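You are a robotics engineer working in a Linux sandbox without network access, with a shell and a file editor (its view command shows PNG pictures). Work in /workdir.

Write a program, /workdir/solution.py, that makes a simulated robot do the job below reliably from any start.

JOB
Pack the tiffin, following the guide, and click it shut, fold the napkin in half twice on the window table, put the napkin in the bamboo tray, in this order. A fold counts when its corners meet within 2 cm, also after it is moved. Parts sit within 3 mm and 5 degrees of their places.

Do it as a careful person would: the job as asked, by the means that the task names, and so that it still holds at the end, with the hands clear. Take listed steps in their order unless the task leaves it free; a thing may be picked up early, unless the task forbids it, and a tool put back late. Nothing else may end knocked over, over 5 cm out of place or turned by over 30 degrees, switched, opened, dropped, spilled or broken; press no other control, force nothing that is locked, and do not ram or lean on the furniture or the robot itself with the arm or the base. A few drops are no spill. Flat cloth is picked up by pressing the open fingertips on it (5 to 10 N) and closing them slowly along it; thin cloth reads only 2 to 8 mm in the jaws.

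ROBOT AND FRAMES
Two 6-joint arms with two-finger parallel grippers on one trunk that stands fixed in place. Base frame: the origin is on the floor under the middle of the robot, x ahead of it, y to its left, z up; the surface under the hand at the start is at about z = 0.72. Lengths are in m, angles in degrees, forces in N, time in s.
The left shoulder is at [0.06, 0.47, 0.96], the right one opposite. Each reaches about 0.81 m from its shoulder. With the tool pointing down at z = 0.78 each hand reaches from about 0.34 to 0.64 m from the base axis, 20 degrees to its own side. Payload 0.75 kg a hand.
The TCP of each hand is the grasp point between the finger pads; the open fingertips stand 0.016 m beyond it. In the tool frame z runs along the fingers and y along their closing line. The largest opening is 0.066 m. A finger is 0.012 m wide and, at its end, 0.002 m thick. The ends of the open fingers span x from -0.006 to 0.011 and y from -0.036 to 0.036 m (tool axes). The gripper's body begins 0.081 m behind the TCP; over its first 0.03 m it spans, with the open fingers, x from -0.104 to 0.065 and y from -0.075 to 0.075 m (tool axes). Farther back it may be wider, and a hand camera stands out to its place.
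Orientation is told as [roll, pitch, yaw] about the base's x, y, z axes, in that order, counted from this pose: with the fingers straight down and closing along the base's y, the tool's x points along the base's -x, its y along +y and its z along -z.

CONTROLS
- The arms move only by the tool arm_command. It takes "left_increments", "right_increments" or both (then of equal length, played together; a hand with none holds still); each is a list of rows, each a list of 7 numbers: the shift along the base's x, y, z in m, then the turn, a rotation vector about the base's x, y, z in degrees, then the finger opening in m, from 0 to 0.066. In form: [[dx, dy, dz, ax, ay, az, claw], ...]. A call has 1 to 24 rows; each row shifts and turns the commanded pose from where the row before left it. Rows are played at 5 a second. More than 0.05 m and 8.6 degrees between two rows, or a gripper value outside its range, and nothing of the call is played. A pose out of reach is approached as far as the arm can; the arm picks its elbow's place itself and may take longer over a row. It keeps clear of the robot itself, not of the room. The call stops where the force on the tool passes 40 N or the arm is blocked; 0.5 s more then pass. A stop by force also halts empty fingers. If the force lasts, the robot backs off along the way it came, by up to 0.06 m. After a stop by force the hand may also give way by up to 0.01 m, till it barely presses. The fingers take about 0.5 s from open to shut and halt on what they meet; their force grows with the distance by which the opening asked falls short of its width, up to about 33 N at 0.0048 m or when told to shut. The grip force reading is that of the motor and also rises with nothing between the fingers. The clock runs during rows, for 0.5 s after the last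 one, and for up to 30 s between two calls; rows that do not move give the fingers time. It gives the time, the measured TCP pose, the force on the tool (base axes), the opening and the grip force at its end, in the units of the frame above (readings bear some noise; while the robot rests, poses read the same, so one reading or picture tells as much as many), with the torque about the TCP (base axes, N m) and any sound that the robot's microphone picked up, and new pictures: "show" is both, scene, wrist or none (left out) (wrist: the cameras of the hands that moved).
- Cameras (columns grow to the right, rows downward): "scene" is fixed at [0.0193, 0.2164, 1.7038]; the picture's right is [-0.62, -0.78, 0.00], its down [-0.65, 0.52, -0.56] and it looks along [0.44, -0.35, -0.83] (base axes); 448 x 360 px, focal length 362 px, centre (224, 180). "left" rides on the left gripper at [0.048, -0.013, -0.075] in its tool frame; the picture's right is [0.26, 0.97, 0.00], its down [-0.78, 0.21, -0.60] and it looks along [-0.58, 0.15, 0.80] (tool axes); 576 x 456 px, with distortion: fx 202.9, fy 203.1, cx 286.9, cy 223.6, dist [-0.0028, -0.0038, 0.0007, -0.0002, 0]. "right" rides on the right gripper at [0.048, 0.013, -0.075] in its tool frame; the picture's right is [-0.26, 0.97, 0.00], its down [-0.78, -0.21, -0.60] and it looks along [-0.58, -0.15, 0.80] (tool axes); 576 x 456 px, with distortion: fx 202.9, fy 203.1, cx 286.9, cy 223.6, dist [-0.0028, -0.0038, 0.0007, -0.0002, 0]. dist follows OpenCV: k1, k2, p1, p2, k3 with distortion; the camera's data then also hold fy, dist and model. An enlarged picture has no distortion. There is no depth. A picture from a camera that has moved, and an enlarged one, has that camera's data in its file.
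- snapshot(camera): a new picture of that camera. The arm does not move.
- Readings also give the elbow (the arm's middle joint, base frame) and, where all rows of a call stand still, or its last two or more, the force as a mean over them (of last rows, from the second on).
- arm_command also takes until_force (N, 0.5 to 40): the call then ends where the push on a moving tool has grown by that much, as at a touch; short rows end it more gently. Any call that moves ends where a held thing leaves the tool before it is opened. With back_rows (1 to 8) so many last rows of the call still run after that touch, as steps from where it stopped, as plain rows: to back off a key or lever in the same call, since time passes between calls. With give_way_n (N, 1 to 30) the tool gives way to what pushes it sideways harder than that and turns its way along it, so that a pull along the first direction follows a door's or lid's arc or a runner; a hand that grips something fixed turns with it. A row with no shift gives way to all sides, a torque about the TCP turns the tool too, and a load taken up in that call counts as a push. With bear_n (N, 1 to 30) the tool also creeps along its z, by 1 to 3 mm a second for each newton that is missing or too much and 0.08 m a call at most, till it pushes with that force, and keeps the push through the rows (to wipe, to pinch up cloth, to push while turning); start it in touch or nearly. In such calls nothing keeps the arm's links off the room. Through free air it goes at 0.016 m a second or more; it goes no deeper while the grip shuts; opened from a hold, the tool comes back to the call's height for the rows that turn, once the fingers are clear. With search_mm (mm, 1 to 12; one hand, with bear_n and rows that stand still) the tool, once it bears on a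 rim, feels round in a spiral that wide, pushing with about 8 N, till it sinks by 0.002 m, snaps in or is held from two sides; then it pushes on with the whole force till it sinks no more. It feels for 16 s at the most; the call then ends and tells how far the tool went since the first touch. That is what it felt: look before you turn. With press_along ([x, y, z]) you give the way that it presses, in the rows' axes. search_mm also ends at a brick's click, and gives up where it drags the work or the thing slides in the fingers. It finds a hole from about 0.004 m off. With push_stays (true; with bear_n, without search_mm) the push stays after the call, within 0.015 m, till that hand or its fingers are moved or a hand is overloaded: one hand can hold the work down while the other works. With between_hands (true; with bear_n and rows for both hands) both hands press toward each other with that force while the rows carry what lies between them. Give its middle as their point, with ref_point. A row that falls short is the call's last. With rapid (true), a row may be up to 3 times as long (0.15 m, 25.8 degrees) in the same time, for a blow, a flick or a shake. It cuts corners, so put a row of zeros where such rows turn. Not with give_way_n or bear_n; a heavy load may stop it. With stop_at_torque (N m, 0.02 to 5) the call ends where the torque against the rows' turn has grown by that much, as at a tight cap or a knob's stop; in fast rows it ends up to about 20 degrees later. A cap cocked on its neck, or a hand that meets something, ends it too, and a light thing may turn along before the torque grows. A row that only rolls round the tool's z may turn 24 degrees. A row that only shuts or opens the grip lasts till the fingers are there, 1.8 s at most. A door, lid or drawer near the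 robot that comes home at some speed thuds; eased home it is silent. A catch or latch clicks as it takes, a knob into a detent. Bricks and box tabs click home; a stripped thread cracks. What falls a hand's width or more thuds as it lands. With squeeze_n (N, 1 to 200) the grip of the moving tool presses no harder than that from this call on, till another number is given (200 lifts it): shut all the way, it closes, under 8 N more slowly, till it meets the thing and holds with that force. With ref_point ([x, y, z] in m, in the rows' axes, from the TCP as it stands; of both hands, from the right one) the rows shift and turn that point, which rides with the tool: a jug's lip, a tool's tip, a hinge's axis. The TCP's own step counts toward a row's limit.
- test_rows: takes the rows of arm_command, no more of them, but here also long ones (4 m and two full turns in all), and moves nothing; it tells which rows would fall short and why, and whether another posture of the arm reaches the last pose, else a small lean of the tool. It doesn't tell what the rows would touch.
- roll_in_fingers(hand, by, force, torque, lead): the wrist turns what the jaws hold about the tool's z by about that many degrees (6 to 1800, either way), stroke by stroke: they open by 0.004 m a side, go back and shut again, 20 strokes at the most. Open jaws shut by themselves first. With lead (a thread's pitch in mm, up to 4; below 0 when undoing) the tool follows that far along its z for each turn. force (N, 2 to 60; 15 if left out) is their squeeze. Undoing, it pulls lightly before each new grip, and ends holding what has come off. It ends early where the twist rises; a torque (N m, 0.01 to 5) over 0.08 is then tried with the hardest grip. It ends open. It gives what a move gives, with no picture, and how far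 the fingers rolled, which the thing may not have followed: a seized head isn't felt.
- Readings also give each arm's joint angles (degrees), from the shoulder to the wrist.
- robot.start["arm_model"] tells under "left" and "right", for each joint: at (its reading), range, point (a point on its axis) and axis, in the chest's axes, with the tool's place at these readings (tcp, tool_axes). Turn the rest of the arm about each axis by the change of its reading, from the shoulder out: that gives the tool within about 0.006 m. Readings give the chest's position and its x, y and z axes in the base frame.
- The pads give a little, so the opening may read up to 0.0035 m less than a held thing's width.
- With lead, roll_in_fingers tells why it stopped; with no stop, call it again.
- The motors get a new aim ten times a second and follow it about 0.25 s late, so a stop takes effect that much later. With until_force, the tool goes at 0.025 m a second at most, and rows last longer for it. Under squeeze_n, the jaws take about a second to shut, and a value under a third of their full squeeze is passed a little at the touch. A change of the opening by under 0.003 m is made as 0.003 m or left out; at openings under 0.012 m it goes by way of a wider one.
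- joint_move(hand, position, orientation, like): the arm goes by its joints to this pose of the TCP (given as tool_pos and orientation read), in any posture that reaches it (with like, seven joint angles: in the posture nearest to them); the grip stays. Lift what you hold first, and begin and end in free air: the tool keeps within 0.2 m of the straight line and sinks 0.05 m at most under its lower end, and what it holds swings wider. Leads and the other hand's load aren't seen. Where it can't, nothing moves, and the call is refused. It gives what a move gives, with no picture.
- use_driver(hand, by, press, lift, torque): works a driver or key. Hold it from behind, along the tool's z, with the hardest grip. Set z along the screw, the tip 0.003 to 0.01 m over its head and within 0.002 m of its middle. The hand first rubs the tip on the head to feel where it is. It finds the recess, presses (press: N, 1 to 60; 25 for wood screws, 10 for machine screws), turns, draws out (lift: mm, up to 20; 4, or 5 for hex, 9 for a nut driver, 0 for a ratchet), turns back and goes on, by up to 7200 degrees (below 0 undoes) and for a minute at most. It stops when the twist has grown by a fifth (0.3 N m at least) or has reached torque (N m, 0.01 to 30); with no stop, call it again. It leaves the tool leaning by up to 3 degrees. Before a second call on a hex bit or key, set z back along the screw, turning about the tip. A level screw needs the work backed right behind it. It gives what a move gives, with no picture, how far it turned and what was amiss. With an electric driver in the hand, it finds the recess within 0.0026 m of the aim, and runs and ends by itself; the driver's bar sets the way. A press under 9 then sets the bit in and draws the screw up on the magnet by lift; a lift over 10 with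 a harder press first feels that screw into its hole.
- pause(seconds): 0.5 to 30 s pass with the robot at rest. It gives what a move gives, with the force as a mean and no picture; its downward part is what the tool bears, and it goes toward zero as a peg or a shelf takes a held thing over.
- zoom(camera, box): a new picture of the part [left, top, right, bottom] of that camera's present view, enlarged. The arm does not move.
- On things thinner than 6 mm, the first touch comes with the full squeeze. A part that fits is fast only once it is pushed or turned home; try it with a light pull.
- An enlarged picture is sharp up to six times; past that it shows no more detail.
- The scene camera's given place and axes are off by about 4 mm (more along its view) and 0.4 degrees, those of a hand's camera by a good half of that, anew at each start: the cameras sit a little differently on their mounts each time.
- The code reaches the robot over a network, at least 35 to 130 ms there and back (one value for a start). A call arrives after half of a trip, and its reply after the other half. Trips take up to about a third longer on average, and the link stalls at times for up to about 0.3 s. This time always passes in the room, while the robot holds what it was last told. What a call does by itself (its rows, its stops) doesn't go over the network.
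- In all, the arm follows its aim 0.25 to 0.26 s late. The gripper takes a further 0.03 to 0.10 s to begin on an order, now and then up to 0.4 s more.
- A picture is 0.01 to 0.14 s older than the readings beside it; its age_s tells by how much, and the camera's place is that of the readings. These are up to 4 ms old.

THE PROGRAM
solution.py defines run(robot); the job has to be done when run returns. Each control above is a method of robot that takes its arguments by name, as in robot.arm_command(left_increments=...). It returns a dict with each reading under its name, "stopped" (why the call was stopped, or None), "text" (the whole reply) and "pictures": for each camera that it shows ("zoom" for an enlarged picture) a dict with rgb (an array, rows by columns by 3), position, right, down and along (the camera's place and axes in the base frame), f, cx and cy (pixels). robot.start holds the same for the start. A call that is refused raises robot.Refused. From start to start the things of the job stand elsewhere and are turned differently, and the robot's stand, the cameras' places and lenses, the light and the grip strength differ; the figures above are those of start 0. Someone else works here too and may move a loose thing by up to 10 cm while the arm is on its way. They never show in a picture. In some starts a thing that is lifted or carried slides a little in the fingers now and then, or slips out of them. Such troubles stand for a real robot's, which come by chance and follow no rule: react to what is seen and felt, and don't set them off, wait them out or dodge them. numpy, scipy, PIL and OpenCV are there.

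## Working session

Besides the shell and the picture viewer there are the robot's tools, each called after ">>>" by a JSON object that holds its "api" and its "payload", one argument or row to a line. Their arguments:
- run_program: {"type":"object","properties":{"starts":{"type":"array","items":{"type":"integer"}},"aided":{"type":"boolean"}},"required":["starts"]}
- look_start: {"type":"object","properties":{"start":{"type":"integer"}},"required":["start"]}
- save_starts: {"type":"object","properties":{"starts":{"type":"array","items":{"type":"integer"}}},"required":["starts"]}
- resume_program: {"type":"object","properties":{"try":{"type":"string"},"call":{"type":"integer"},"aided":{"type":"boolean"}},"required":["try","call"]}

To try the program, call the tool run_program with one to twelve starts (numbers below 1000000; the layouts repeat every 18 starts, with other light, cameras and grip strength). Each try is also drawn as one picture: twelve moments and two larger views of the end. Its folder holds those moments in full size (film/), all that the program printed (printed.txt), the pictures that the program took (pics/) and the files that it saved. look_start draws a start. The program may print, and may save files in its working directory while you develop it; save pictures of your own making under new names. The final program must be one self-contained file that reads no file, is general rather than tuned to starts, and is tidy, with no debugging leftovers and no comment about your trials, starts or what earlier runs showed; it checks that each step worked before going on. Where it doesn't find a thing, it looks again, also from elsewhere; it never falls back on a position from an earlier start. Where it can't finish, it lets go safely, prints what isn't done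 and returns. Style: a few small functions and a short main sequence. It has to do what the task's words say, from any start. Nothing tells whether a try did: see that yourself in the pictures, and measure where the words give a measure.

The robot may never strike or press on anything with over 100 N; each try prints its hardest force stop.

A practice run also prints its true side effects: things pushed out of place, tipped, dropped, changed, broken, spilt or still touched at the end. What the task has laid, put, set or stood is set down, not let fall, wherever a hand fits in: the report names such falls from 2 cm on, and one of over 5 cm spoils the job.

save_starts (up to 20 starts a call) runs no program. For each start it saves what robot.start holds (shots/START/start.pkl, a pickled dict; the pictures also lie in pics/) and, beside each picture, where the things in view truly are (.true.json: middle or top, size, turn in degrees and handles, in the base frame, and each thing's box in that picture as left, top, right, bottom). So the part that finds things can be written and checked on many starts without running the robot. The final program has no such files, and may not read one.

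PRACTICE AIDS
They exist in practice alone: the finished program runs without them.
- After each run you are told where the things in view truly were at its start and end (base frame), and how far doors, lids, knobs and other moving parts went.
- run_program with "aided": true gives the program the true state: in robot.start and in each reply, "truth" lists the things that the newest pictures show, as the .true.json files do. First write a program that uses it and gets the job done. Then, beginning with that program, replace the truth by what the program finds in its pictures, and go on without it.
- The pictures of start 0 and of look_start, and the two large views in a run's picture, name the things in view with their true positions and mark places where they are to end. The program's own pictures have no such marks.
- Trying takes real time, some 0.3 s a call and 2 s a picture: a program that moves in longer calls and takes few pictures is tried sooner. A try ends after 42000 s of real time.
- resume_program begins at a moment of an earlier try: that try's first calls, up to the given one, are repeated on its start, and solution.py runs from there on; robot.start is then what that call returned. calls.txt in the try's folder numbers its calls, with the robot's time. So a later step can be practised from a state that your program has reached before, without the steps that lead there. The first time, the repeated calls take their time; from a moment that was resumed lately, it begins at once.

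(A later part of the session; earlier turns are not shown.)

```bash
cd /workdir && cat src/70_napkin.py && cat t_naph.py t16.py t_common.py
```

```text
# ---------------------------------------------------------------- the napkin

NAPKIN, CHECKS = 0.26, 0.028                   # its side, and the period of its pattern
PRESS = dict(bear_n=9, press_along=[0, 0, -1])
FIRST_END, FIRST_WAY = np.array([0.43, -0.015, TABLE_Z]), np.radians(-60)      # where each crease is laid, and from which way
SECOND_END, SECOND_WAY = np.array([0.36, 0.02, TABLE_Z]), np.radians(-145)
DEPTH, HUMP = 0.005, 0.038
Box = namedtuple("Box", "middle sides angle axes")


class Cloth:
    """Where some views show the napkin, on a plan round a point."""

    def __init__(self, views, centre, half=0.16, z=TABLE_Z + 0.002):
        self.plan = Plan(centre[:2], half, 0.001)
        votes = sum(self.vote(view, z) for view in views)
        mask = cv2.morphologyEx(np.uint8(votes > 0), cv2.MORPH_OPEN, disc(2))
        _, patches, sizes, _ = cv2.connectedComponentsWithStats(cv2.morphologyEx(mask, cv2.MORPH_CLOSE, disc(4)))
        self.mask = (patches > 0) & (sizes[patches, cv2.CC_STAT_AREA] > 1000)
        self.points = self.plan.xy[self.mask]
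        rim = self.mask & (cv2.dilate(np.uint8((votes < 0) & ~self.mask), disc(1)) > 0)
        slope = np.stack(np.gradient(cv2.GaussianBlur(np.float32(self.mask), (0, 0), 3)), -1)
        self.rim, self.outward = self.plan.xy[rim], -unit(slope[rim] + 1e-9)

    def vote(self, view, z):
        """Above 0 for cloth (red checks, and what is not as yellow as wood beside them), below 0 for none."""
        rgb, seen = self.plan.lay(view, view.rgb, z)
        red, green, blue = np.moveaxis(rgb, 2, 0)
        total = rgb.sum(2) + 20
        seen = (seen > 0.5) & (total > 0.3 * np.percentile(total, 95))
        yellow = (green - blue) / total
        checks = cv2.erode(np.uint8(seen & ((red - 2 * green + blue) / total > 0.1)), disc(2))
        if checks.sum() < 50:
            return -1.0 * seen
        near = cv2.dilate(checks, disc(26)) > 0
        pale = np.median(yellow[seen & (cv2.morphologyEx(checks, cv2.MORPH_CLOSE, disc(14)) > 0)])
        wood = np.float32(seen & (yellow > pale + 0.025))
        around = cv2.blur(yellow * wood, (61, 61)) / (cv2.blur(wood, (61, 61)) + 1e-6)
        cloth = near & (yellow < pale + np.maximum(0.025, 0.5 * (around - pale)))
        return seen * np.where(cloth | (checks > 0), 1.0, -0.9)

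    def recentre(self, box):
        """A box's middle, moved so that its sides lie on the edges in sight."""
        middle = box.middle
        for axis, half in zip(box.axes, box.sides / 2):
            facing, along = self.outward @ axis[:2], (self.rim - middle[:2]) @ axis[:2]
            shifts = [np.median(along[sign * facing > 0.9]) - sign * half for sign in (1, -1) if (sign * facing > 0.9).sum() > 25]
            middle = middle + axis * np.mean(shifts or [0])
        return middle

    def box(self, near):
        """The rectangle that fits it, with its first axis near a bearing."""
        angle = near + wrap(np.angle(((self.outward @ [1, 1j]) ** 4).sum()) / 4 - near, np.pi / 2)
        axes = turn(angle * UP).T[:2]
        along = self.points @ axes[:, :2].T
        low, high = np.percentile(along, [5, 95], axis=0)
        return Box(at((low + high) / 2 @ axes, TABLE_Z), (high - low) / 0.9, angle, axes)


def stripes(view, point, across, span):
    """How far a point lies past the beginning of a red stripe, judged from the checks within a span of it."""
    a, b = np.meshgrid(np.arange(*span, 0.001), np.arange(-0.03, 0.03, 0.001))
    pixels = view.project(at(point, TABLE_Z + 0.001) + a[..., None] * across + b[..., None] * np.cross(UP, across))
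    seen = sample(view.free, pixels) > 0.5
    rgb, phases = sample(view.rgb, pixels)[seen], 2 * np.pi / CHECKS * np.c_[a[seen], b[seen]]
    waves = np.linalg.lstsq(np.c_[np.sin(phases), np.cos(phases), np.ones(len(rgb))], rgb @ [1, -2, 1] / (rgb.sum(1) + 20), rcond=None)[0]
    return np.arctan2(waves[2], waves[0]) * CHECKS / (2 * np.pi)


def survey(arm, guess, near=0.0):
    """The napkin's box from two views of one hand; and the first view."""
    arm.opening = OPEN
    for _ in range(3):
        views, side = [], np.sign(arm.shoulder[1])
        for yaw in (0.0, -side * np.pi / 2):
            spot = arm.shoulder + limited(at(guess - 0.03 * heading(yaw) - arm.shoulder, 0), 0.56)
            arm.move(*arm.reaching(at(spot, TABLE_Z + 0.22), hand_pose(yaw)))
            views.append(look(arm))
        box = Cloth(views, guess, 0.33).box(near)
        DEBUG("survey", box)
        if gap(box.middle, guess) < 0.08:
            break
        guess = box.middle
    return box, views[0]


def hover(poses, box, red=None):
    """Bring the hands over their poses, and correct these by the edges and the stripes seen from there."""
    for height in (0.2, 0.09):
        settle({arm: arm.reaching(pos + rot @ TIP + height * UP, rot) for arm, (pos, rot) in poses.items()}, height / 8)
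    better = {}
    for arm, (pos, rot) in poses.items():
        view = look(arm)
        shift = Cloth([view], arm.tip, 0.19).recentre(box) - box.middle
        if np.linalg.norm(shift) > 0.025:
            raise Mishap("the napkin has moved")
        if red is not None:
            shift = shift - red * stripes(view, pos + shift + rot @ TIP, red, (-0.042, 0.042))
        better[arm] = pos + shift, rot
        DEBUG("hover", {arm: shift})
    return better


def lift_off(arms, height):
    """Take the push off pressing hands and raise them straight up."""
    goals = {arm: arm.pos[2] + height for arm in arms}
    for step in (0.012, *[max(0.003, height / 2)] * 16):
        if low := [arm for arm in arms if arm.pos[2] < goals[arm] - 0.0015]:
            play({arm: [[0, 0, step, 0, 0, 0, arm.opening]] for arm in low})


def levelling(arm):
    """The row that turns a hand about its fingertips till both stand equally high."""
    line = arm.rot[:, 1]
    spin = np.cross(line, at(line, 0))
    return [*np.cross(arm.rot @ TIP, spin), *np.degrees(spin), arm.opening]


def press_on(poses):
    """Set the open fingertips on the cloth at these poses, both pressing alike."""
    creep = {arm: 0.004 * unit(at(pos - arm.shoulder, 0)) for arm, (pos, _) in poses.items()}
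    for height in (0.03, 0.014):
        settle({arm: (pos - creep[arm] + height * UP, rot) for arm, (pos, rot) in poses.items()}, height / 8)
    DEBUG("above", poses)
    play({arm: [[*-creep[arm] / 9, 0, 0, 0, arm.opening]] * 9 for arm in poses}, **PRESS)
    play({arm: [levelling(arm)] + [[0] * 6 + [arm.opening]] * 2 for arm in poses}, **PRESS)


def press_astride(poses, red):
    """Press the fingertips on evenly beside a middle line, where a red stripe begins; give the poses that do so."""
    poses, off = dict(poses), list(poses)
    for tolerance in (0.002, 0.002, 0.003, CHECKS):
        press_on({arm: poses[arm] for arm in off})
        misses = {arm: stripes(look(arm), arm.tip, red, (-0.042, 0.042)) for arm in off}
        DEBUG("pressed", misses)
        off = [arm for arm in off if abs(misses[arm]) > tolerance]
        if not off:
            return poses
        poses.update({arm: (poses[arm][0] - misses[arm] * red, poses[arm][1]) for arm in off})
        lift_off(off, 0.016)


def stroke(arms, widths):
    """Move the pressed fingertips through these openings."""
    play({arm: [[0] * 6 + [width] for width in widths] for arm in arms}, **PRESS)
    for arm in arms:
        arm.opening = widths[-1]


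def drawn_in(arm, red, expected):
    """How far the cloth on either side of the fingers is from having been drawn in by so much."""
    view = look(arm)
    return np.array([wrap(stripes(view, arm.tip, red, sorted([0.012 * side, 0.068 * side])) - side * expected, CHECKS) for side in (-1, 1)])


def pinch_layer(poses, red):
    """Pinch up a single layer on a middle line, with both halves drawn in alike."""
    for last in (False, False, True):
        poses = press_astride(poses, red)
        stroke(poses, [*np.linspace(0.036, 0.012, 7), 0, 0, 0])
        for _ in range(3):
            if halted := [arm for arm in poses if arm.width > 0.004]:
                stroke(halted, (0.026, 0.026, 0, 0, 0))
        misses = [drawn_in(arm, red, 0.015) for arm in poses]
        DEBUG("shut", poses, misses)
        if (last or np.abs(misses).max() < 0.006) and min(arm.width for arm in poses) > 0.0005:
            return
        stroke(poses, [*np.linspace(0.012, 0.04, 8), 0.04])
        lift_off(poses, 0.016)
    raise Mishap("the napkin is not in the fingers")


def pinch_layers(arm, ridge, rise):
    """With the fingertips pressed on, push all layers up into a ridge, ease off the table and take it by its faces."""
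    stroke([arm], [*np.linspace(arm.opening, ridge, 11)[1:], ridge])
    lift_off([arm], rise)
    arm.grip(0.0, 2)


def carry(holds, ahead, places, step=0.02):
    """Take what the hands hold through places, each a point for its middle and a turn; give the last poses.

    holds gives each hand's fingertips and orientation for the middle at the origin and no turn. A hand
    that has to lean for its reach does so about the held crease, which lies across the bearing `ahead`.
    """
    ways = {arm: [] for arm in holds}
    for point, spin in places:
        for arm, (tip, rot) in holds.items():
            tip, toward = point + turn(spin * UP) @ tip, ahead + spin
            toward += np.pi * (heading(toward) @ (tip - arm.shoulder) < 0)
            ways[arm].append(arm.reaching(tip, turn(spin * UP) @ rot, toward))
    sweep(ways, step)
    return {arm: way[-1] for arm, way in ways.items()}


def drape(holds, ahead, end, toward, run):
    """Lift pinched cloth till it hangs, brush it along toward a bearing and lay it flat up to `end`; give the turn made."""
    start, spin = at(np.mean([arm.tip - tip for arm, (tip, _) in holds.items()], 0), TABLE_Z), wrap(toward - ahead, np.pi)
    begin = end - run * heading(toward)
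    settle(carry(holds, ahead, [(start + 0.03 * UP, 0)]), 0.003)
    DEBUG("lifted", holds)
    carry(holds, ahead, [(start + (begin - start) * k + 0.143 * UP, spin * k) for k in (0, 0.25, 0.5, 0.75, 1, 1, 1)])
    DEBUG("hang", toward)
    slope = [(end + way * heading(toward) + height * UP, spin) for way, height in ((0.02 - run, 0.105), (-0.1, 0.082), (-0.04, 0.028), (0, 0.014))]
    settle(carry(holds, ahead, slope, 0.012), 0.004)
    DEBUG("down", toward)
    return spin


def let_go(arms, toward):
    """Open the fingers a little, and tip the ridge over forward on the way up."""
    for arm in arms:
        arm.opening = 0.02
    play({arm: [[0] * 6 + [w] for w in (0.012, 0.02)] for arm in arms})
    sweep({arm: [(arm.pos + way * heading(toward) + rise * away(arm.rot), arm.rot) for way, rise in ((0.02, 0.02), (0.025, 0.08))] for arm in arms}, 0.01)


def slide_napkin(arm, middle, shift):
    """Press the open fingertips on the napkin and draw it along the table."""
    arm.opening = OPEN
    pos, rot = arm.reaching(middle + 0.07 * unit(shift), hand_pose(wrap(bearing(shift), np.pi)))
    arm.move(pos + 0.07 * UP, rot)
    press_on({arm: (pos, rot)})
    for _ in range(4):
        rest = at(pos + shift - arm.pos, 0)
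        count = int(np.linalg.norm(rest) / 0.008)
        if count > 1:
            play({arm: [[*rest / count, 0, 0, 0, OPEN]] * count}, bear_n=4, press_along=[0, 0, -1])
        DEBUG("slid", rest)
    settle({arm: (arm.pos + 0.08 * UP, arm.rot)}, 0.01)


def line_ends(left, right, box):
    """The hands' poses at both ends of the middle line that runs across the table; None if these are out of easy reach."""
    poses = {}
    for arm, yaw in ((left, box.angle - np.pi / 2), (right, box.angle + np.pi / 2)):
        poses[arm] = pos, rot = arm.reaching(box.middle - heading(yaw) * (box.sides[1] / 2 - 0.03), hand_pose(yaw, 0.21, yaw), yaw)
        if pos[0] < 0.29 or rot[2, 2] > -0.85 or any(arm.posture(pos + rise * UP, rot, 0.08) is None for rise in (0, 0.1)):
            return None
    return poses


def first_fold(left, right, box, red):
    """Pinch both ends of the middle line, let the halves hang together, and draw them toward the robot."""
    poses, left.opening, right.opening = line_ends(left, right, box), 0.04, 0.04
    pinch_layer(hover(poses, box, red * box.axes[0]), red * box.axes[0])
    half = at(left.tip - right.tip, 0) * 0.495
    drape({left: (half, poses[left][1]), right: (-half, poses[right][1])}, bearing(half) + np.pi / 2, FIRST_END, FIRST_WAY, 0.16)
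    let_go(poses, FIRST_WAY)
    DEBUG("left", FIRST_WAY)


def jaw_pose(lower, rot, opening):
    """The pose that puts the lower fingertip of a leaning hand at a point."""
    return tip_pose(lower + opening / 2 * rot[:, 1] * np.sign(rot[2, 1]), rot)


def second_fold(left, right, box, red):
    """Hump the doubled napkin, take both layers of its open edge by their faces, let the ends hang, and draw them out."""
    (inward, across), back = box.axes, box.angle + np.pi
    right.opening, left.opening, red = 0.062, 0.044, red * across
    pose = right.reaching(box.middle + DEPTH * inward, hand_pose(box.angle, 0.4, back), back)
    press_astride(hover({right: pose}, box, red), red)
    edge, rot = box.middle - inward * box.sides[0] / 2, hand_pose(box.angle + np.pi / 2, 0.78, box.angle)
    for out, rise in ((0.08, 0.1), (0.035, 0.03)):
        left.move(*jaw_pose(edge - out * inward + rise * UP, rot, left.opening), within=0.004)
    view = look(left)
    shift = Cloth([view], edge, 0.06).recentre(box) - box.middle
    edge = edge + inward * (shift @ inward)
    edge = edge - red * stripes(view, edge + 0.032 * inward, red, (-0.05, 0.05))
    DEBUG("edge", shift, edge - box.middle, box)
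    stroke([right], np.linspace(0.062, HUMP, 8)[1:])
    DEBUG("see", "hump")
    for way, rise in ((-0.012, 0.005), (0.011, 0.004)):
        left.move(*jaw_pose(edge + way * inward + rise * UP, rot, left.opening), step=0.008, within=0.002)
    DEBUG("see", "in")
    for left.opening, way, rise in ((0.03, 0.012, 0.006), (0.016, 0.014, 0.01), (0.0, 0.016, 0.016)):
        left.move(*jaw_pose(edge + way * inward + rise * UP, rot, left.opening), step=0.006)
    DEBUG("see", "clamp")
    pinch_layers(right, 0.018, 0.006)
    DEBUG("shut", [left, right], [])
    half = at(left.tip - right.tip, 0) * 0.48
    drape({left: (half + 0.008 * UP, rot), right: (-half, pose[1])}, box.angle - np.pi / 2, SECOND_END, SECOND_WAY, 0.14)
    DEBUG("see", "down")
    let_go([right], SECOND_WAY)
    left.grip(0.014, 2)
    left.move(left.pos - 0.035 * left.rot[:, 2], step=0.008)
    left.move(left.pos + 0.08 * away(left.rot))
    DEBUG("left", SECOND_WAY)


def put_napkin(arm, box, tray):
    """Pinch the folded napkin at its crease and draw it over the rim into the tray."""
    arm.opening, inward = 0.062, turn(wrap(tray.yaw, np.pi / 2) * UP)[:, 1]
    pose = arm.reaching(box.middle - (box.sides[1] / 2 - 0.024) * box.axes[1], hand_pose(box.angle), box.angle)
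    press_on(hover({arm: pose}, box))
    pinch_layers(arm, 0.02, 0.004)
    DEBUG("shut", [arm], [])
    way = [(at(arm.tip, TABLE_Z + 0.025), 0)]
    way += [(at(tray.pos + along * inward, z), wrap(tray.yaw - box.angle, np.pi / 2))
            for along, z in ((0.115, 0.775), (0.075, 0.77), (-0.031, 0.763), (-0.031, 0.745))]
    settle(carry({arm: (np.zeros(3), pose[1])}, box.angle - np.pi / 2, way, 0.01), 0.003)
    DEBUG("down", -np.pi / 2)
    play({arm: [[0] * 6 + [width] for width in (*[0] * 6, *np.linspace(0.01, 0.062, 6))]}, **dict(PRESS, bear_n=5))
    arm.opening = 0.062
    settle({arm: (arm.pos + 0.1 * UP, arm.rot)}, 0.01)
    DEBUG("left", -np.pi / 2)
def napkin_hooks(d):
    L,R=d.L,d.R; d.n=0; m=lambda v:str((np.array(v)*1e3).round().astype(int).tolist()).replace(' ',''); d.stage=1; p=lambda *a:print(*a,end=' ')
    def pic(tag,q=P(.39,-.05,.76),h=.2):
        r=d.scene(q,h); cv2.imwrite('z_%02d_%s.png'%(d.n,tag),r['pictures']['zoom']['rgb'][...,::-1]); d.n+=1
    def dbg(tag,*a):
        if DRY or tag in('above',): return
        if tag=='survey': return p('box',m(a[0].middle[:2]),m(a[0].sides),round(np.degrees(a[0].angle)))
        if tag=='slid': return p('rest',m(a[0][:2]))
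        if tag=='hover': return p('hov',m([v[:2] for v in a[0].values()]))
        if tag=='edge': return p('edge',m(a[2].axes@a[0]),m(a[2].axes@a[1]))
        if tag=='see':
            d.look(L,a[0]); d.look(R,a[0]); c=np.array([mine(d,k) for k in corners(d)]); y=unit(at(R.rot[:,1],0))
            return a[0]=='down' or p(a[0],m(np.abs((c-R.tip)@y)))
        if tag=='closed': return p('up%.0f'%(a[0]*1e3))
        if tag=='pressed': return p(''.join('%s%+.0f'%(A.side[0],v*1e3) for A,v in a[0].items()))
        if tag=='shut': return p('shut',m(a[1]),'w',*['%.1f'%(A.width*1e3) for A in a[0]])
        if tag=='lifted':
            for A in a[0]: d.look(A,tag)
            return p('w',*['%.1f'%(A.width*1e3) for A in a[0]])
        pic(tag,at(R.tip,.75) if d.stage>1 else P(.39,0,.75),.16)
        c=corners(d); B=np.array([heading(a[0]),heading(a[0]+np.pi/2),UP]); k=[2] if tag=='hang' else [0,1]
        if d.stage==1: p(tag,m([(B@(c[1]-c[2]))[k],(B@(c[0]-c[3]))[k]]))
        else: p(tag,m((np.array([[-.5,.5,.5,-.5],[-.5,-.5,.5,.5],[.5,-.5,.5,-.5]])@c@B.T)[:,k].T))
        if tag=='left': print('MAX%d %d'%(d.stage,round(1e3*max(np.linalg.norm(u-q) for u in c for q in c if d.stage>1 or np.linalg.norm(u-q)<.1))),'t=%.0f'%max(R.reply['t'],L.reply['t'])); d.stage+=1
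    globals().update(DEBUG=dbg,nap=lambda *a:None)
    if DRY:
        y=float(os.environ.get('YAW',0)); bx=lambda p,s,a:Box(p,np.array(s),a,turn(a*UP).T[:2]); d.boxes=[bx(P(*eval(os.environ.get('AT','.4,.07')),.72),(.26,.26),y),bx(FIRST_END-.058*heading(FIRST_WAY),(.13,.26),FIRST_WAY+y/3),bx(P(.37,.025,.72),(.13,.13),0.)]
        class Fake:
            def __init__(s,*a): pass
            def box(s,n): return d.boxes[0]
            def recentre(s,b): d.boxes=[k for k in d.boxes if k is not b]; return b.middle
        globals().update(Cloth=Fake,stripes=lambda *a:0,drawn_in=lambda *a:np.zeros(2))
def park(A): A.move(*A.reaching(P(.33,np.sign(A.shoulder[1])*.3,.95),hand_pose(np.sign(A.shoulder[1])*.5)))
def napkin_steps(d,steps):
    L,R=d.L,d.R; edge=d.board[0]-.22; napkin_hooks(d); d.stage=steps[0]; tray=d.thing(d.true('bamboo tray')[0]); reds=(1,-1)
    if 1 in steps:
        box,view=survey(L,P(edge+.2,.1,TABLE_Z)); print('ph',[round(1e3*stripes(view,box.middle,a,(-.1,.1))) for a in box.axes],end=' ')
        for _ in range(3):
            if line_ends(L,R,box): break
            mid=P(max(.39,edge+.16),.08,TABLE_Z); slide_napkin(L,box.middle,mid-box.middle); box,_=survey(L,mid)
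        first_fold(L,R,box,reds[0]); park(L)
    if 2 in steps:
        box,_=survey(R,FIRST_END-.06*heading(FIRST_WAY),FIRST_WAY); second_fold(L,R,box,reds[1]); park(L)
    if 3 in steps:
        box,_=survey(R,P(.37,.02,TABLE_Z)); put_napkin(R,box,tray)
        if not DRY: print('in tray',((corners(d).mean(0)-d.true('bamboo tray')[0]['centre'])*1e3).round())
def run(robot):
    d=Dev(robot); L,R=d.L,d.R; hook(d)
    try:
        L.move(P(.3,.3,.95)); d.calib(); b=d.board.copy(); calibL(d); napkin_steps(d,(1,2))
    except Trouble as e: print('TROUBLE',e)
    finally: d.save()

import pickle, os
np.set_printoptions(suppress=True,precision=3,linewidth=200)
NAME={'laddoo sweet':'laddoo','roti roll':'roti','red tiffin tin':'red tin','green tiffin tin':'green tin','yellow rice tin':'yellow tin','tiffin lid':'lid','bamboo tray':'tray'}
D=np.radians
class Dev:
    def __init__(s,robot,state=None):
        s.robot=robot; s.T=[]; s.log=[]
        if hasattr(robot,'arm_command'):
            inner=robot.arm_command
            def logged(**o):
                r=inner(**o); odd=[l for l in r['text'].split('\n') if l.strip() and not l.startswith(('left_','right_','chest','t:','heard: snap','left joints allow','right joints allow','stops so far'))]
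                if odd: print('  !! t=%.1f'%r['t'],[l[:110] for l in odd])
                return r
            robot.arm_command=logged
        if state:
            st=pickle.load(open(state,'rb')); now=robot.start; robot.start=dict(now,arm_model=st['model']); s.T=st['T']; s.board=st['board']
        s.R,s.L=Arm(robot,'right'),Arm(robot,'left'); s.note(robot.start)
        if state: s.R.offsets,s.R.mount=st['R']; s.L.offsets,s.L.mount=st['L']; s.R.opening=st.get('opening',OPEN)
    def note(s,r):
        new=r.get('truth',[]); s.T=[o for o in s.T if o['name'] not in [n['name'] for n in new]]+new
    def look(s,arm=None,tag=''):
        arm=arm or s.R; r=s.robot.snapshot(camera=arm.side); s.note(r); s.log.append(dict(tag=tag,side=arm.side,q=arm.q.copy(),width=arm.width,pic=r['pictures'][arm.side],truth=r.get('truth'))); return View(r['pictures'][arm.side],arm)
    def scene(s,P=None,half=0.1):
        if P is None: r=s.robot.snapshot(camera='scene')
        else:
            s.sv=v=View(s.robot.snapshot(camera='scene')['pictures']['scene']) if not hasattr(s,'sv') else s.sv; u=v.project(np.array(P)); h=half*v.f/np.linalg.norm(v.pos-P)
            r=s.robot.zoom(camera='scene',box=[max(0,u[0]-h*1.25),max(0,u[1]-h),min(448,u[0]+h*1.25),min(360,u[1]+h)])
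        s.note(r); return r
    def true(s,name): return [o for o in s.T if name in (NAME.get(o['name']),o['name']) and o['name']!='tray']
    def show(s,name): print('   truth',name,[(o['centre'],o.get('yaw'),o.get('tilt')) for o in s.true(name)])
    def thing(s,o):
        tb=s.true('blue board')[0]; k=NAME[o['name']]
        p=on_board(s.board,(at(o['centre'],0)-at(tb['centre'],0))@turn(D(tb['yaw']+90)*UP)); p[2]=o['foot_top_z'][0]+SHAPES[k].height
        return Thing(k,p,D(o['yaw']+90))
    def calib(s):
        R=s.R; b=find_board(View(s.robot.start['pictures']['scene'])); V=[]
        for dx,dy,z,yaw,lean,w in [(0.02,0.17,0.98,0,-15,.066),(0.02,-0.12,0.98,0,-15,.04),(-0.03,-0.12,0.92,-70,0,.066),(-0.03,-0.02,0.92,-100,0,.04),(-0.05,0.05,0.92,80,0,.066),(0.02,0.2,0.9,20,0,.04)]:
            R.opening=w; R.move(at(b[:2]+[dx,dy],z),hand_pose(D(yaw),D(lean),D(yaw))); V.append(s.look(tag='survey'))
        s.board,n,e=calibrate(V,b); s.V=V; print('calib',n,round(e,2))
    def st(s,tag='',arm=None):
        A=arm or s.R; r=A.reply; print(tag,'pos',(A.pos*1e3).round(1),'tilt',np.degrees(A.rot[:2,2]).round(1),'F',A.force,'w',A.width,'gf',r[A.side+'_grip_force'],r['stopped'],[l for l in r['text'].split('\n') if not l.startswith(('left','right','chest','t:'))])
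    def save(s):
        pickle.dump(dict(model=s.robot.start['arm_model'],T=s.T,board=s.board if hasattr(s,'board') else None,R=(s.R.offsets,s.R.mount),L=(s.L.offsets,s.L.mount),log=s.log,opening=s.R.opening),open('state.pkl','wb'))
def corners(d):
    return np.array(d.true('napkin')[0]['own_corners'])
def nap(d,tag=''):
    if not d.true('napkin'): return
    o=d.true('napkin')[0]; print('   nap',tag,(np.array(o['own_corners'])*1e3).round().astype(int).tolist(),o['top_z'],o['lies_open'])
def calibL(d):
    L,R=d.L,d.R; V=list(d.V)
    for x,y,z,yaw in [(0.36,0.0,0.9,-90),(0.36,0.04,0.92,40)]:
        R.move(*R.reaching(np.array([x,y,z]),hand_pose(D(yaw)))); V.append(d.look(R,tag='right'))
    R.move(np.array([.3,-.42,.95]),hand_pose(0))
    for x,y,z,yaw,lean,w in [(0.36,0.02,0.96,-90,0,.066),(0.45,0.06,0.9,-120,0,.04),(0.33,-0.06,0.92,-50,15,.066),(0.33,0.08,0.95,0,0,.04),(0.38,0.12,0.86,70,0,.066)]:
        L.opening=w; L.move(np.array([x,y,z]),hand_pose(D(yaw),D(lean),D(yaw))); V.append(d.look(L,tag='left'))
    d.board,n,e=calibrate(V,d.board); print('calibL',n,round(e,2))
def mine(d,p):
    tb=d.true('blue board')[0]; p=np.array(p,float)
    return on_board(d.board,(p-at(tb['centre'],0))@turn(D(tb['yaw']+90)*UP))

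def P(x,y,z): return np.array([x,y,z],float)
X,Y=P(1,0,0),P(0,1,0)
def shot(d,tag,pic=True):
    if pic: d.scene(P(.38,-.05,.75),.25)
    nap(d,tag); print('     L',(d.L.tip*1e3).round(),d.L.width,'R',(d.R.tip*1e3).round(),d.R.width,d.L.reply['stopped'] or d.R.reply['stopped'] or '')
def hook(d):
    def look(arm):
        v=d.look(arm); nap(d); return v
    globals()['look']=look
DRY=bool(os.environ.get('DRY'))
```

```bash
cd /workdir && cat src/10_head.py src/20_arm.py src/30_view.py && cat dry.py && wc -l src/*
```

```text
"""Pack the tiffin, fold the napkin twice and lay it in the bamboo tray."""
import re
from collections import namedtuple
from itertools import product

import cv2
import numpy as np
from scipy.ndimage import map_coordinates
from scipy.optimize import least_squares
from scipy.spatial import cKDTree
from scipy.spatial.transform import Rotation

TABLE_Z, BOARD_Z, TRAY_FLOOR = 0.720, 0.729, 0.733
BOARD_HALF = np.array([0.165, 0.300])
OPEN = 0.066
TIP = np.array([0.004, 0.0, 0.016])            # the fingertips' middle, in tool axes
UP = np.array([0.0, 0.0, 1.0])
DOWN_POSE = np.diag([-1.0, 1.0, -1.0])


class Trouble(Exception):
    """A step that cannot be finished."""


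class Mishap(Trouble):
    """Something went wrong, and the step may be tried again."""


# ---------------------------------------------------------------- geometry

def turn(vector):
    return Rotation.from_rotvec(vector).as_matrix()


def turn_between(a, b):
    """The rotation vector, in base axes, that takes orientation a to b."""
    return Rotation.from_matrix(b @ a.T).as_rotvec()


def heading(angle):
    return np.array([np.cos(angle), np.sin(angle), 0.0])


def bearing(vector):
    return np.arctan2(vector[1], vector[0])


def wrap(angle, period=2 * np.pi):
    return (angle + period / 2) % period - period / 2


def unit(v):
    return v / np.linalg.norm(v, axis=-1, keepdims=True)


def limited(vector, most):
    return vector * most / max(most, np.linalg.norm(vector))


def at(point, z):
    return np.array([point[0], point[1], z])


def gap(a, b):
    """The distance between two points on the plan."""
    return float(np.hypot(a[0] - b[0], a[1] - b[1]))


def leaning(lean, toward):
    """The turn that swings a hand's fingertips by an angle toward a bearing."""
    return turn(lean * np.cross(heading(toward), UP))


def hand_pose(yaw, lean=0.0, toward=0.0):
    """Fingers down, turned by yaw, and then leant."""
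    return leaning(lean, toward) @ turn(yaw * UP) @ DOWN_POSE


def tip_pose(tip, rot):
    """The pose of the TCP that puts the fingertips at tip."""
    return tip - rot @ TIP, rot

# ---------------------------------------------------------------- arms

class Arm:
    """One arm. Poses are true ones: the readings corrected by the calibrated joint offsets."""
    JOINTS = [0, 1, 3, 4, 5, 6]
    FRICTION = np.radians([0.27, 0.60, 0.42, 0.12, 0.18, 0.22])   # command lead that starts a joint

    def __init__(self, robot, side):
        self.robot, self.side = robot, side
        model, chest = robot.start["arm_model"][side], np.array(robot.start["chest position"])
        self.zero = np.radians(model["at"])[self.JOINTS]
        self.limits = np.radians(model["range"])[self.JOINTS]
        self.points = np.array(model["point"])[self.JOINTS] + chest
        self.axes = unit(np.array(model["axis"])[self.JOINTS])
        self.tcp = np.array(model["tcp"]) + chest
        self.tool = Rotation.from_matrix(np.transpose(model["tool_axes"])).as_matrix()
        self.shoulder = self.points[1]
        self.offsets, self.mount, self.lead = np.zeros(6), np.zeros(6), np.zeros(6)
        self.opening = OPEN
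        self.read(robot.start)

    def forward(self, q):
        """Tool position, orientation and Jacobian at joint angles q."""
        rot, shift, axes, points = np.eye(3), np.zeros(3), [], []
        for axis, point, step in zip(self.axes, self.points, turn(self.axes * (q - self.zero)[:, None])):
            axes.append(rot @ axis)
            points.append(rot @ point + shift)
            shift, rot = rot @ (point - step @ point) + shift, rot @ step
        pos = rot @ self.tcp + shift
        return pos, rot @ self.tool, np.hstack([np.cross(axes, pos - points), axes]).T

    def inverse(self, pos, rot, q):
        for _ in range(30):
            p, r, jac = self.forward(q)
            error = np.r_[pos - p, turn_between(r, rot)]
            if np.abs(error).max() < 2e-5:
                return q
            step = np.linalg.solve(jac.T @ jac + 1e-5 * np.eye(6), jac.T @ error)
            q = q + step / max(1.0, np.abs(step).max() / 0.4)
        return None

    def read(self, reply):
        self.reply = reply
        rot = Rotation.from_euler("xyz", reply[f"{self.side}_orientation"], degrees=True).as_matrix()
        q = np.radians(reply[f"{self.side}_joint angles"])[self.JOINTS]
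        pos, model_rot, jac = self.forward(q)
        error = np.r_[reply[f"{self.side}_tool_pos"] - pos, turn_between(model_rot, rot @ DOWN_POSE)]
        weight = np.array([1, 1, 1, 0.1, 0.1, 0.1])
        self.q = q + np.linalg.lstsq(np.vstack([jac * weight[:, None], 0.1 * np.eye(6)]),
                                     np.r_[error * weight, np.zeros(6)], rcond=None)[0]
        self.width, self.squeeze = reply[f"{self.side}_width"], reply[f"{self.side}_grip_force"]
        self.force = np.array(reply[f"{self.side}_ft_force"])

    @property
    def pos(self):
        return self.forward(self.q + self.offsets)[0]

    @property
    def rot(self):
        return self.forward(self.q + self.offsets)[1]

    @property
    def tip(self):
        """The middle between the fingertips."""
        return self.pos + self.rot @ TIP

    def trace(self, poses, q=None):
        """Joint readings along a list of poses, or None if the arm cannot follow them."""
        path = [(self.q if q is None else q) + self.offsets]
        for pos, rot in poses:
            path.append(self.inverse(pos, rot, path[-1]))
            if path[-1] is None or (np.abs(path[-1] - self.offsets - self.limits.T) < 0.005).any():
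                return None
        return np.array(path[1:]) - self.offsets

    def line(self, pos, rot, step=0.03):
        """Poses on the straight way from here to a pose; the wrist rolls the way that its range allows."""
        p, r = self.pos, self.rot
        goal = self.posture(pos, rot)
        roll = 0.0 if goal is None else (goal - self.q - self.offsets)[5] * (self.axes[5] @ self.tool[:, 2])
        spin = turn_between(r @ turn(roll * UP), rot)
        angle = np.linalg.norm(spin + roll * r[:, 2]) if abs(roll) < 0.3 else np.linalg.norm(spin) + abs(roll)
        count = int(max(np.linalg.norm(pos - p) / step, angle / np.radians(7))) + 1
        return [(p + (pos - p) * k, turn(spin * k) @ r @ turn(roll * k * UP)) for k in np.arange(1, count + 1) / count]

    def posture(self, pos, rot, margin=0.03):
        """The joint angles, elbow up and wrist bent, that reach a pose with this much to spare; or None."""
        q = np.array([0.0, 0.3, 1.5, 0.0, 1.2, 0.0])
        q[0] = self.axes[0, 2] * bearing(pos - 0.2 * rot[:, 2] - self.shoulder)
        _, near, jac = self.forward(q)
        q[5] = turn_between(near, rot) @ jac[3:, 5]
        q = self.inverse(pos, rot, q)
        if q is None:
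            return None
        q[5] = wrap(q[5])
        inside = (np.abs(q - self.offsets - self.limits.mean(1)) < np.ptp(self.limits, axis=1) / 2 - margin).all()
        return q if inside and q[4] > 0.15 else None

    def reaching(self, tip, rot, toward=None):
        """The pose with the fingertips at tip, leant from rot toward a bearing no more than the reach asks."""
        toward = bearing(tip - self.shoulder) if toward is None else toward
        for lean in np.arange(0, 1.0, 0.04):
            pose = tip_pose(tip, leaning(lean, toward) @ rot)
            q = self.posture(*pose, margin=0.1)
            if q is not None and q[2] > 0.7:
                return pose
        return tip_pose(tip, rot)

    def rows(self, path):
        """Increments along a joint path, each joint led by its friction; and the last aim."""
        last, rows = self.q, []
        pos, rot, _ = self.forward(last + self.lead)
        for q in path:
            self.lead = np.clip(self.lead + 8 * (q - last), -self.FRICTION, self.FRICTION)
            p, r, _ = self.forward(q + self.lead)
            shift, spin = limited(p - pos, 0.049), limited(turn_between(rot, r), 0.148)
            rows.append([*shift, *np.degrees(spin), self.opening])
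            last, pos, rot = q, pos + shift, turn(spin) @ rot
        return rows, last + self.lead

    def follow(self, poses, **options):
        return follow({self: poses}, **options)

    def move(self, pos, rot=None, step=0.03, within=None, **options):
        """Go straight to a pose; with `within`, correct until the TCP is that near."""
        rot = self.rot if rot is None else rot
        self.follow(self.line(pos, rot, step), **options)
        for _ in range(6 if within else 0):
            if np.linalg.norm(self.pos - pos) < within:
                break
            self.follow(self.line(pos, rot, step))
        return self.reply

    def grip(self, opening, rows=1, **options):
        """Take the fingers to an opening in so many rows."""
        start, self.opening = min(self.width, OPEN), opening
        return play({self: [[0] * 6 + [w] for w in np.linspace(start, opening, rows + 1)[1:]]}, **options)


def play(rows, **options):
    """Play the rows of one arm, or of both at once; "short" tells after which row an arm fell short."""
    arms = list(rows)
    for first in range(0, len(rows[arms[0]]), 24):
        increments = {f"{arm.side}_increments": rows[arm][first:first + 24] for arm in arms}
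        reply = arms[0].robot.arm_command(**increments, **options)
        short = re.search(r"out of reach.*?row (\d+)", reply["text"])
        reply["short"] = short and first + int(short[1])
        if reply["stopped"] or short:
            break
    for arm in arms:
        arm.read(reply)
    return reply


def follow(poses, **options):
    """Take one arm, or both in step, through closely spaced poses."""
    plans = {}
    for arm, way in poses.items():
        path = arm.trace(way)
        if path is None:
            raise Mishap(f"the {arm.side} arm cannot reach {np.round(way[-1][0], 3)}")
        plans[arm] = arm.rows(path)
    reply = play({arm: rows for arm, (rows, _) in plans.items()}, **options)
    for arm, (_, aim) in plans.items():
        arm.lead = np.clip(aim - arm.q, -1.3 * arm.FRICTION, 1.3 * arm.FRICTION) * (not reply["stopped"] and not reply["short"])
    if reply["stopped"]:
        raise Mishap(reply["stopped"])
    if reply["short"] and reply["short"] < len(way):
        return follow({arm: way[reply["short"]:] for arm, way in poses.items()}, **options)
    return reply


def sweep(ways, step=0.02):
    """Take one arm, or both in step, through poses that may lie far apart."""
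    last, poses = [(arm.pos, arm.rot) for arm in ways], {arm: [] for arm in ways}
    for goals in zip(*ways.values()):
        legs = [(pos, rot, goal[0] - pos, turn_between(rot, goal[1])) for (pos, rot), goal in zip(last, goals)]
        count = 1 + int(max(max(np.linalg.norm(shift) / step, np.linalg.norm(spin) / 0.11) for *_, shift, spin in legs))
        for arm, (pos, rot, shift, spin) in zip(ways, legs):
            poses[arm] += [(pos + shift * k, turn(spin * k) @ rot) for k in np.arange(1, count + 1) / count]
        last = goals
    return follow(poses)


def settle(goals, within=0.002):
    """Bring one hand, or both, to rest at poses."""
    for _ in range(5):
        sweep({arm: [goal] for arm, goal in goals.items()})
        if all(np.linalg.norm(arm.pos - pos) < within for arm, (pos, _) in goals.items()):
            break

# ---------------------------------------------------------------- pictures

# One finger in tool axes, y counted outward from the jaw's face: its outline, and the
# three straight edges that the hand camera sees against the room.
FINGER_PARTS = ([(0.009, 0, 0.016), (-0.001, 0, 0.016), (0.009, 0.002, 0.016),
                 (-0.023, 0.004, -0.055), (0.019, 0.003, -0.036), (0.019, 0.021, -0.036)],
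                [(0.026, 0.003, -0.041), (0.026, 0.028, -0.041), (-0.021, 0.004, -0.05), (0.026, 0.006, -0.06),
                 (0.026, 0.028, -0.06), (-0.018, 0.005, -0.078), (0.018, 0.028, -0.074)])
FINGER_EDGES = np.array([[(-0.0011, -0.0006, 0.0144), (-0.0209, 0.0045, -0.0447)],
                         [(0.0087, -0.0003, 0.0153), (-0.0005, -0.0007, 0.0144)],
                         [(0.0083, 0.0018, 0.0155), (0.0170, 0.0168, -0.0247)]])


def finger_points(points, side, width):
    return (np.asarray(points) + [0, width / 2, 0]) * [1, side, 1]


class View:
    """A picture without distortion, and the true place of its camera."""

    def __init__(self, picture, arm=None):
        self.f, self.middle = picture["f"], np.array([picture["cx"], picture["cy"]]) - 0.5
        rgb = np.asarray(picture["rgb"], np.float32)
        if picture.get("dist") is not None:
            lens = [np.array([[self.f, 0, self.middle[0]], [0, fy, self.middle[1]], [0, 0, 1]])
                    for fy in (picture.get("fy", self.f), self.f)]
            rgb = cv2.undistort(rgb, lens[0], np.array(picture["dist"], float), None, lens[1])
        self.rgb = cv2.GaussianBlur(rgb, (0, 0), 0.7)
        self.pos = np.array(picture["position"], float)
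        self.rot = Rotation.from_matrix(np.transpose([picture[k] for k in ("right", "down", "along")])).as_matrix()
        self.free = np.zeros(rgb.shape[:2], np.float32)
        self.free[3:-3, 3:-3] = 1
        self.layers = np.dstack([self.tints(), 0.5 * self.warmth(), 0.25 * np.log(self.light() + 20)])
        self.arm = arm
        if arm:
            self.q, self.width = arm.q, arm.width
            pos, rot, _ = arm.forward(self.q)
            self.seat = (self.pos - pos) @ rot, rot.T @ self.rot
            self.place(arm.offsets, arm.mount)
            for side in (-1, 1):
                for part in FINGER_PARTS:
                    self.hide(self.from_tool(finger_points(part, side, self.width)), self.f / 50)

    def place(self, offsets, mount):
        self.tcp, self.tool, _ = self.arm.forward(self.q + offsets)
        self.pos = self.tcp + self.tool @ (self.seat[0] + mount[:3])
        self.rot = self.tool @ turn(mount[3:]) @ self.seat[1]

    def from_tool(self, points):
        return self.tcp + points @ self.tool.T

    def project(self, points):
        local = (points - self.pos) @ self.rot
        return self.f * local[..., :2] / np.maximum(local[..., 2:], 1e-3) + self.middle

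    def ground(self, pixels, z):
        """Where the rays of these pixels meet the level z."""
        flat = (np.asarray(pixels) - self.middle) / self.f
        rays = np.concatenate([flat, np.ones_like(flat[..., :1])], -1) @ self.rot.T
        return self.pos + rays * (z - self.pos[2]) / np.minimum(rays[..., 2:], -1e-3)

    def hide(self, points, margin=0):
        """Mark what lies behind the hull of these points as not seen."""
        hull = cv2.convexHull(np.int32(np.clip(self.project(points), -3000, 3000)))
        cv2.fillConvexPoly(self.free, hull, 0)
        cv2.polylines(self.free, [hull], True, 0, 1 + int(2 * margin))

    def light(self):
        return self.rgb.mean(2)

    def warmth(self):
        """From about -0.3 (the board) over 0 (steel) and 0.4 (wood) to 0.7 (a laddoo)."""
        return (self.rgb[..., 0] - self.rgb[..., 2]) / (self.rgb[..., 0] + self.rgb[..., 2] + 10)

    def tints(self):
        """Red against blue and green against both, in units of the light around."""
        red, green, blue = np.moveaxis(self.rgb, 2, 0)
        around = cv2.blur(self.light(), (31, 31)) + 30
        return np.dstack([(red - blue) / around, (2 * green - red - blue) / around])


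def look(arm):
    """A new view from a hand's camera."""
    return View(arm.robot.snapshot(camera=arm.side)["pictures"][arm.side], arm)


def overview(robot, centre, half):
    """An enlarged view from the scene camera of what lies this near to a point."""
    scene = View(robot.start["pictures"]["scene"])
    pixels = scene.project(centre + half * np.array([heading(a) for a in np.arange(8) * np.pi / 4]))
    size = scene.rgb.shape[1::-1]
    box = [*np.clip(pixels.min(0), 0, size), *np.clip(pixels.max(0), 0, size)]
    return View(robot.zoom(camera="scene", box=[float(side) for side in box])["pictures"]["zoom"])


def sample(image, pixels):
    """An image's values at pixels of any shape; zero outside it."""
    if image.ndim == 3:
        return np.stack([sample(image[..., k], pixels) for k in range(image.shape[2])], -1)
    return map_coordinates(image, [pixels[..., 1], pixels[..., 0]], order=1)


def normals(pixels, inside):
    """Unit normals of a convex outline in a picture, pointing away from a pixel inside."""
    along = np.gradient(pixels, axis=0)
    across = unit(along[:, ::-1] * [1, -1] + 1e-9)
    return across * np.sign(((pixels - inside) * across).sum(1, keepdims=True))


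def find_edges(image, pixels, outward, reach, least):
    """The steepest step within reach of each pixel along its normal, and whether it is clear.

    A grey image has to rise outward. In a view's layers any change counts, but growing light less.
    """
    steps = np.arange(-reach - 1.5, reach + 1.6, 0.5)
    profile = sample(image, pixels[:, None] + outward[:, None] * steps[:, None])
    rise = profile[:, 4:] - profile[:, :-4]
    if rise.ndim == 3:
        rise[..., -1] = np.minimum(rise[..., -1], 0.4 * rise[..., -1])
        rise = np.linalg.norm(rise, axis=2)
    best, rows = rise[:, 1:-1].argmax(1) + 1, np.arange(len(pixels))
    before, peak, after = rise[rows, best - 1], rise[rows, best], rise[rows, best + 1]
    shift = steps[best + 2] + 0.25 * (after - before) / np.maximum(2 * peak - before - after, 1e-6)
    clear = (peak > least) & (peak >= np.maximum(before, after))
    return pixels + outward * np.where(clear, shift, 0)[:, None], clear


def finger_marks(view, reach):
    """Points on the fingers' edges in tool axes, the pixels that show them, and their normals."""
    points, found, across, light = [], [], [], view.light()
    for side in (-1, 1):
        inside = view.project(view.from_tool(finger_points((0.002, 0.003, -0.005), side, view.width)))
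        for (a, b), count in zip(FINGER_EDGES, (10, 4, 10)):
            edge = finger_points(a + (b - a) * np.linspace(0.2, 0.8, count)[:, None], side, view.width)
            pixels = view.project(view.from_tool(edge))
            outward = normals(pixels, inside)
            pixels, clear = find_edges(np.sqrt(light), pixels, outward, reach, 1.0)
            points.append(edge[clear]), found.append(pixels[clear]), across.append(outward[clear])
    return np.vstack(points), np.vstack(found), np.vstack(across)

"""kinematic dry run: python3 dry.py start [state.pkl]  (runs solution.py against a perfect arm, blank pictures)"""
import sys,pickle,copy,numpy as np,runpy,os,json
from scipy.spatial.transform import Rotation as Rot
G=runpy.run_path('solution.py'); Arm=G['Arm']
class Robot:
    Refused=Exception
    def __init__(s,start,state=None):
        s.start=pickle.load(open(f'/workdir/shots/{start%18}/start.pkl','rb')); s.t=0; s.calls=0
        s.start['truth']=json.load(open(f'/workdir/shots/{start%18}/pics/000_scene.true.json'))['things']
        if state:
            st=pickle.load(open(state,'rb')); s.start['arm_model']=st['model']; s.start.pop('truth')
        s.A={k:Arm(s,k) for k in('left','right')}
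        if state:
            for e in st['log']: s.A[e['side']].q=e['q']
        s.cmd={k:a.forward(a.q)[:2] for k,a in s.A.items()}; s.w={k:.066 for k in s.A}; s.start.update(s.reply())
    def reply(s):
        r=dict(stopped=None,text='',t=s.t,pictures=dict(s.start['pictures']))
        for k,a in s.A.items():
            p,R,_=a.forward(a.q); q=np.zeros(7); q[a.JOINTS]=np.degrees(a.q)
            r.update({k+'_tool_pos':p,k+'_orientation':Rot.from_matrix(R@G['DOWN_POSE']).as_euler('xyz',degrees=True),k+'_joint angles':q,k+'_width':max(s.w[k],.002),k+'_ft_force':[0,0,0],k+'_ft_torque':[0,0,0],k+'_grip_force':0})
        return r
    def arm_command(s,**o):
        s.calls+=1; n=0
        for k,a in s.A.items():
            rows=o.get(k+'_increments',[]); assert len(rows)<=24; n=max(n,len(rows))
            for row in rows:
                assert np.linalg.norm(row[:3])<=.05 and np.linalg.norm(row[3:6])<=8.6 and 0<=row[6]<=.066,row
                p,R=s.cmd[k]; s.cmd[k]=(p+row[:3],Rot.from_rotvec(row[3:6],degrees=True).as_matrix()@R); s.w[k]=row[6]
                q=a.inverse(*s.cmd[k],a.q)
                if q is not None: a.q=a.q+np.sign(q-a.q)*np.maximum(np.abs(q-a.q)-a.FRICTION,0)
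        s.t+=n*.2+.6; return s.reply()
    def snapshot(s,camera): return s.reply()
    def zoom(s,camera,box): return s.reply()
r=Robot(int(sys.argv[1]),sys.argv[2] if len(sys.argv)>2 else None); os.makedirs('/tmp/dry',exist_ok=True); os.chdir('/tmp/dry')
G['run'](r); print('dry ok',r.t,r.calls)
   81 src/10_head.py
  191 src/20_arm.py
  141 src/30_view.py
  116 src/40_calib.py
  206 src/50_things.py
   30 src/55_survey.py
  365 src/60_tiffin.py
  309 src/70_napkin.py
 1439 total
```

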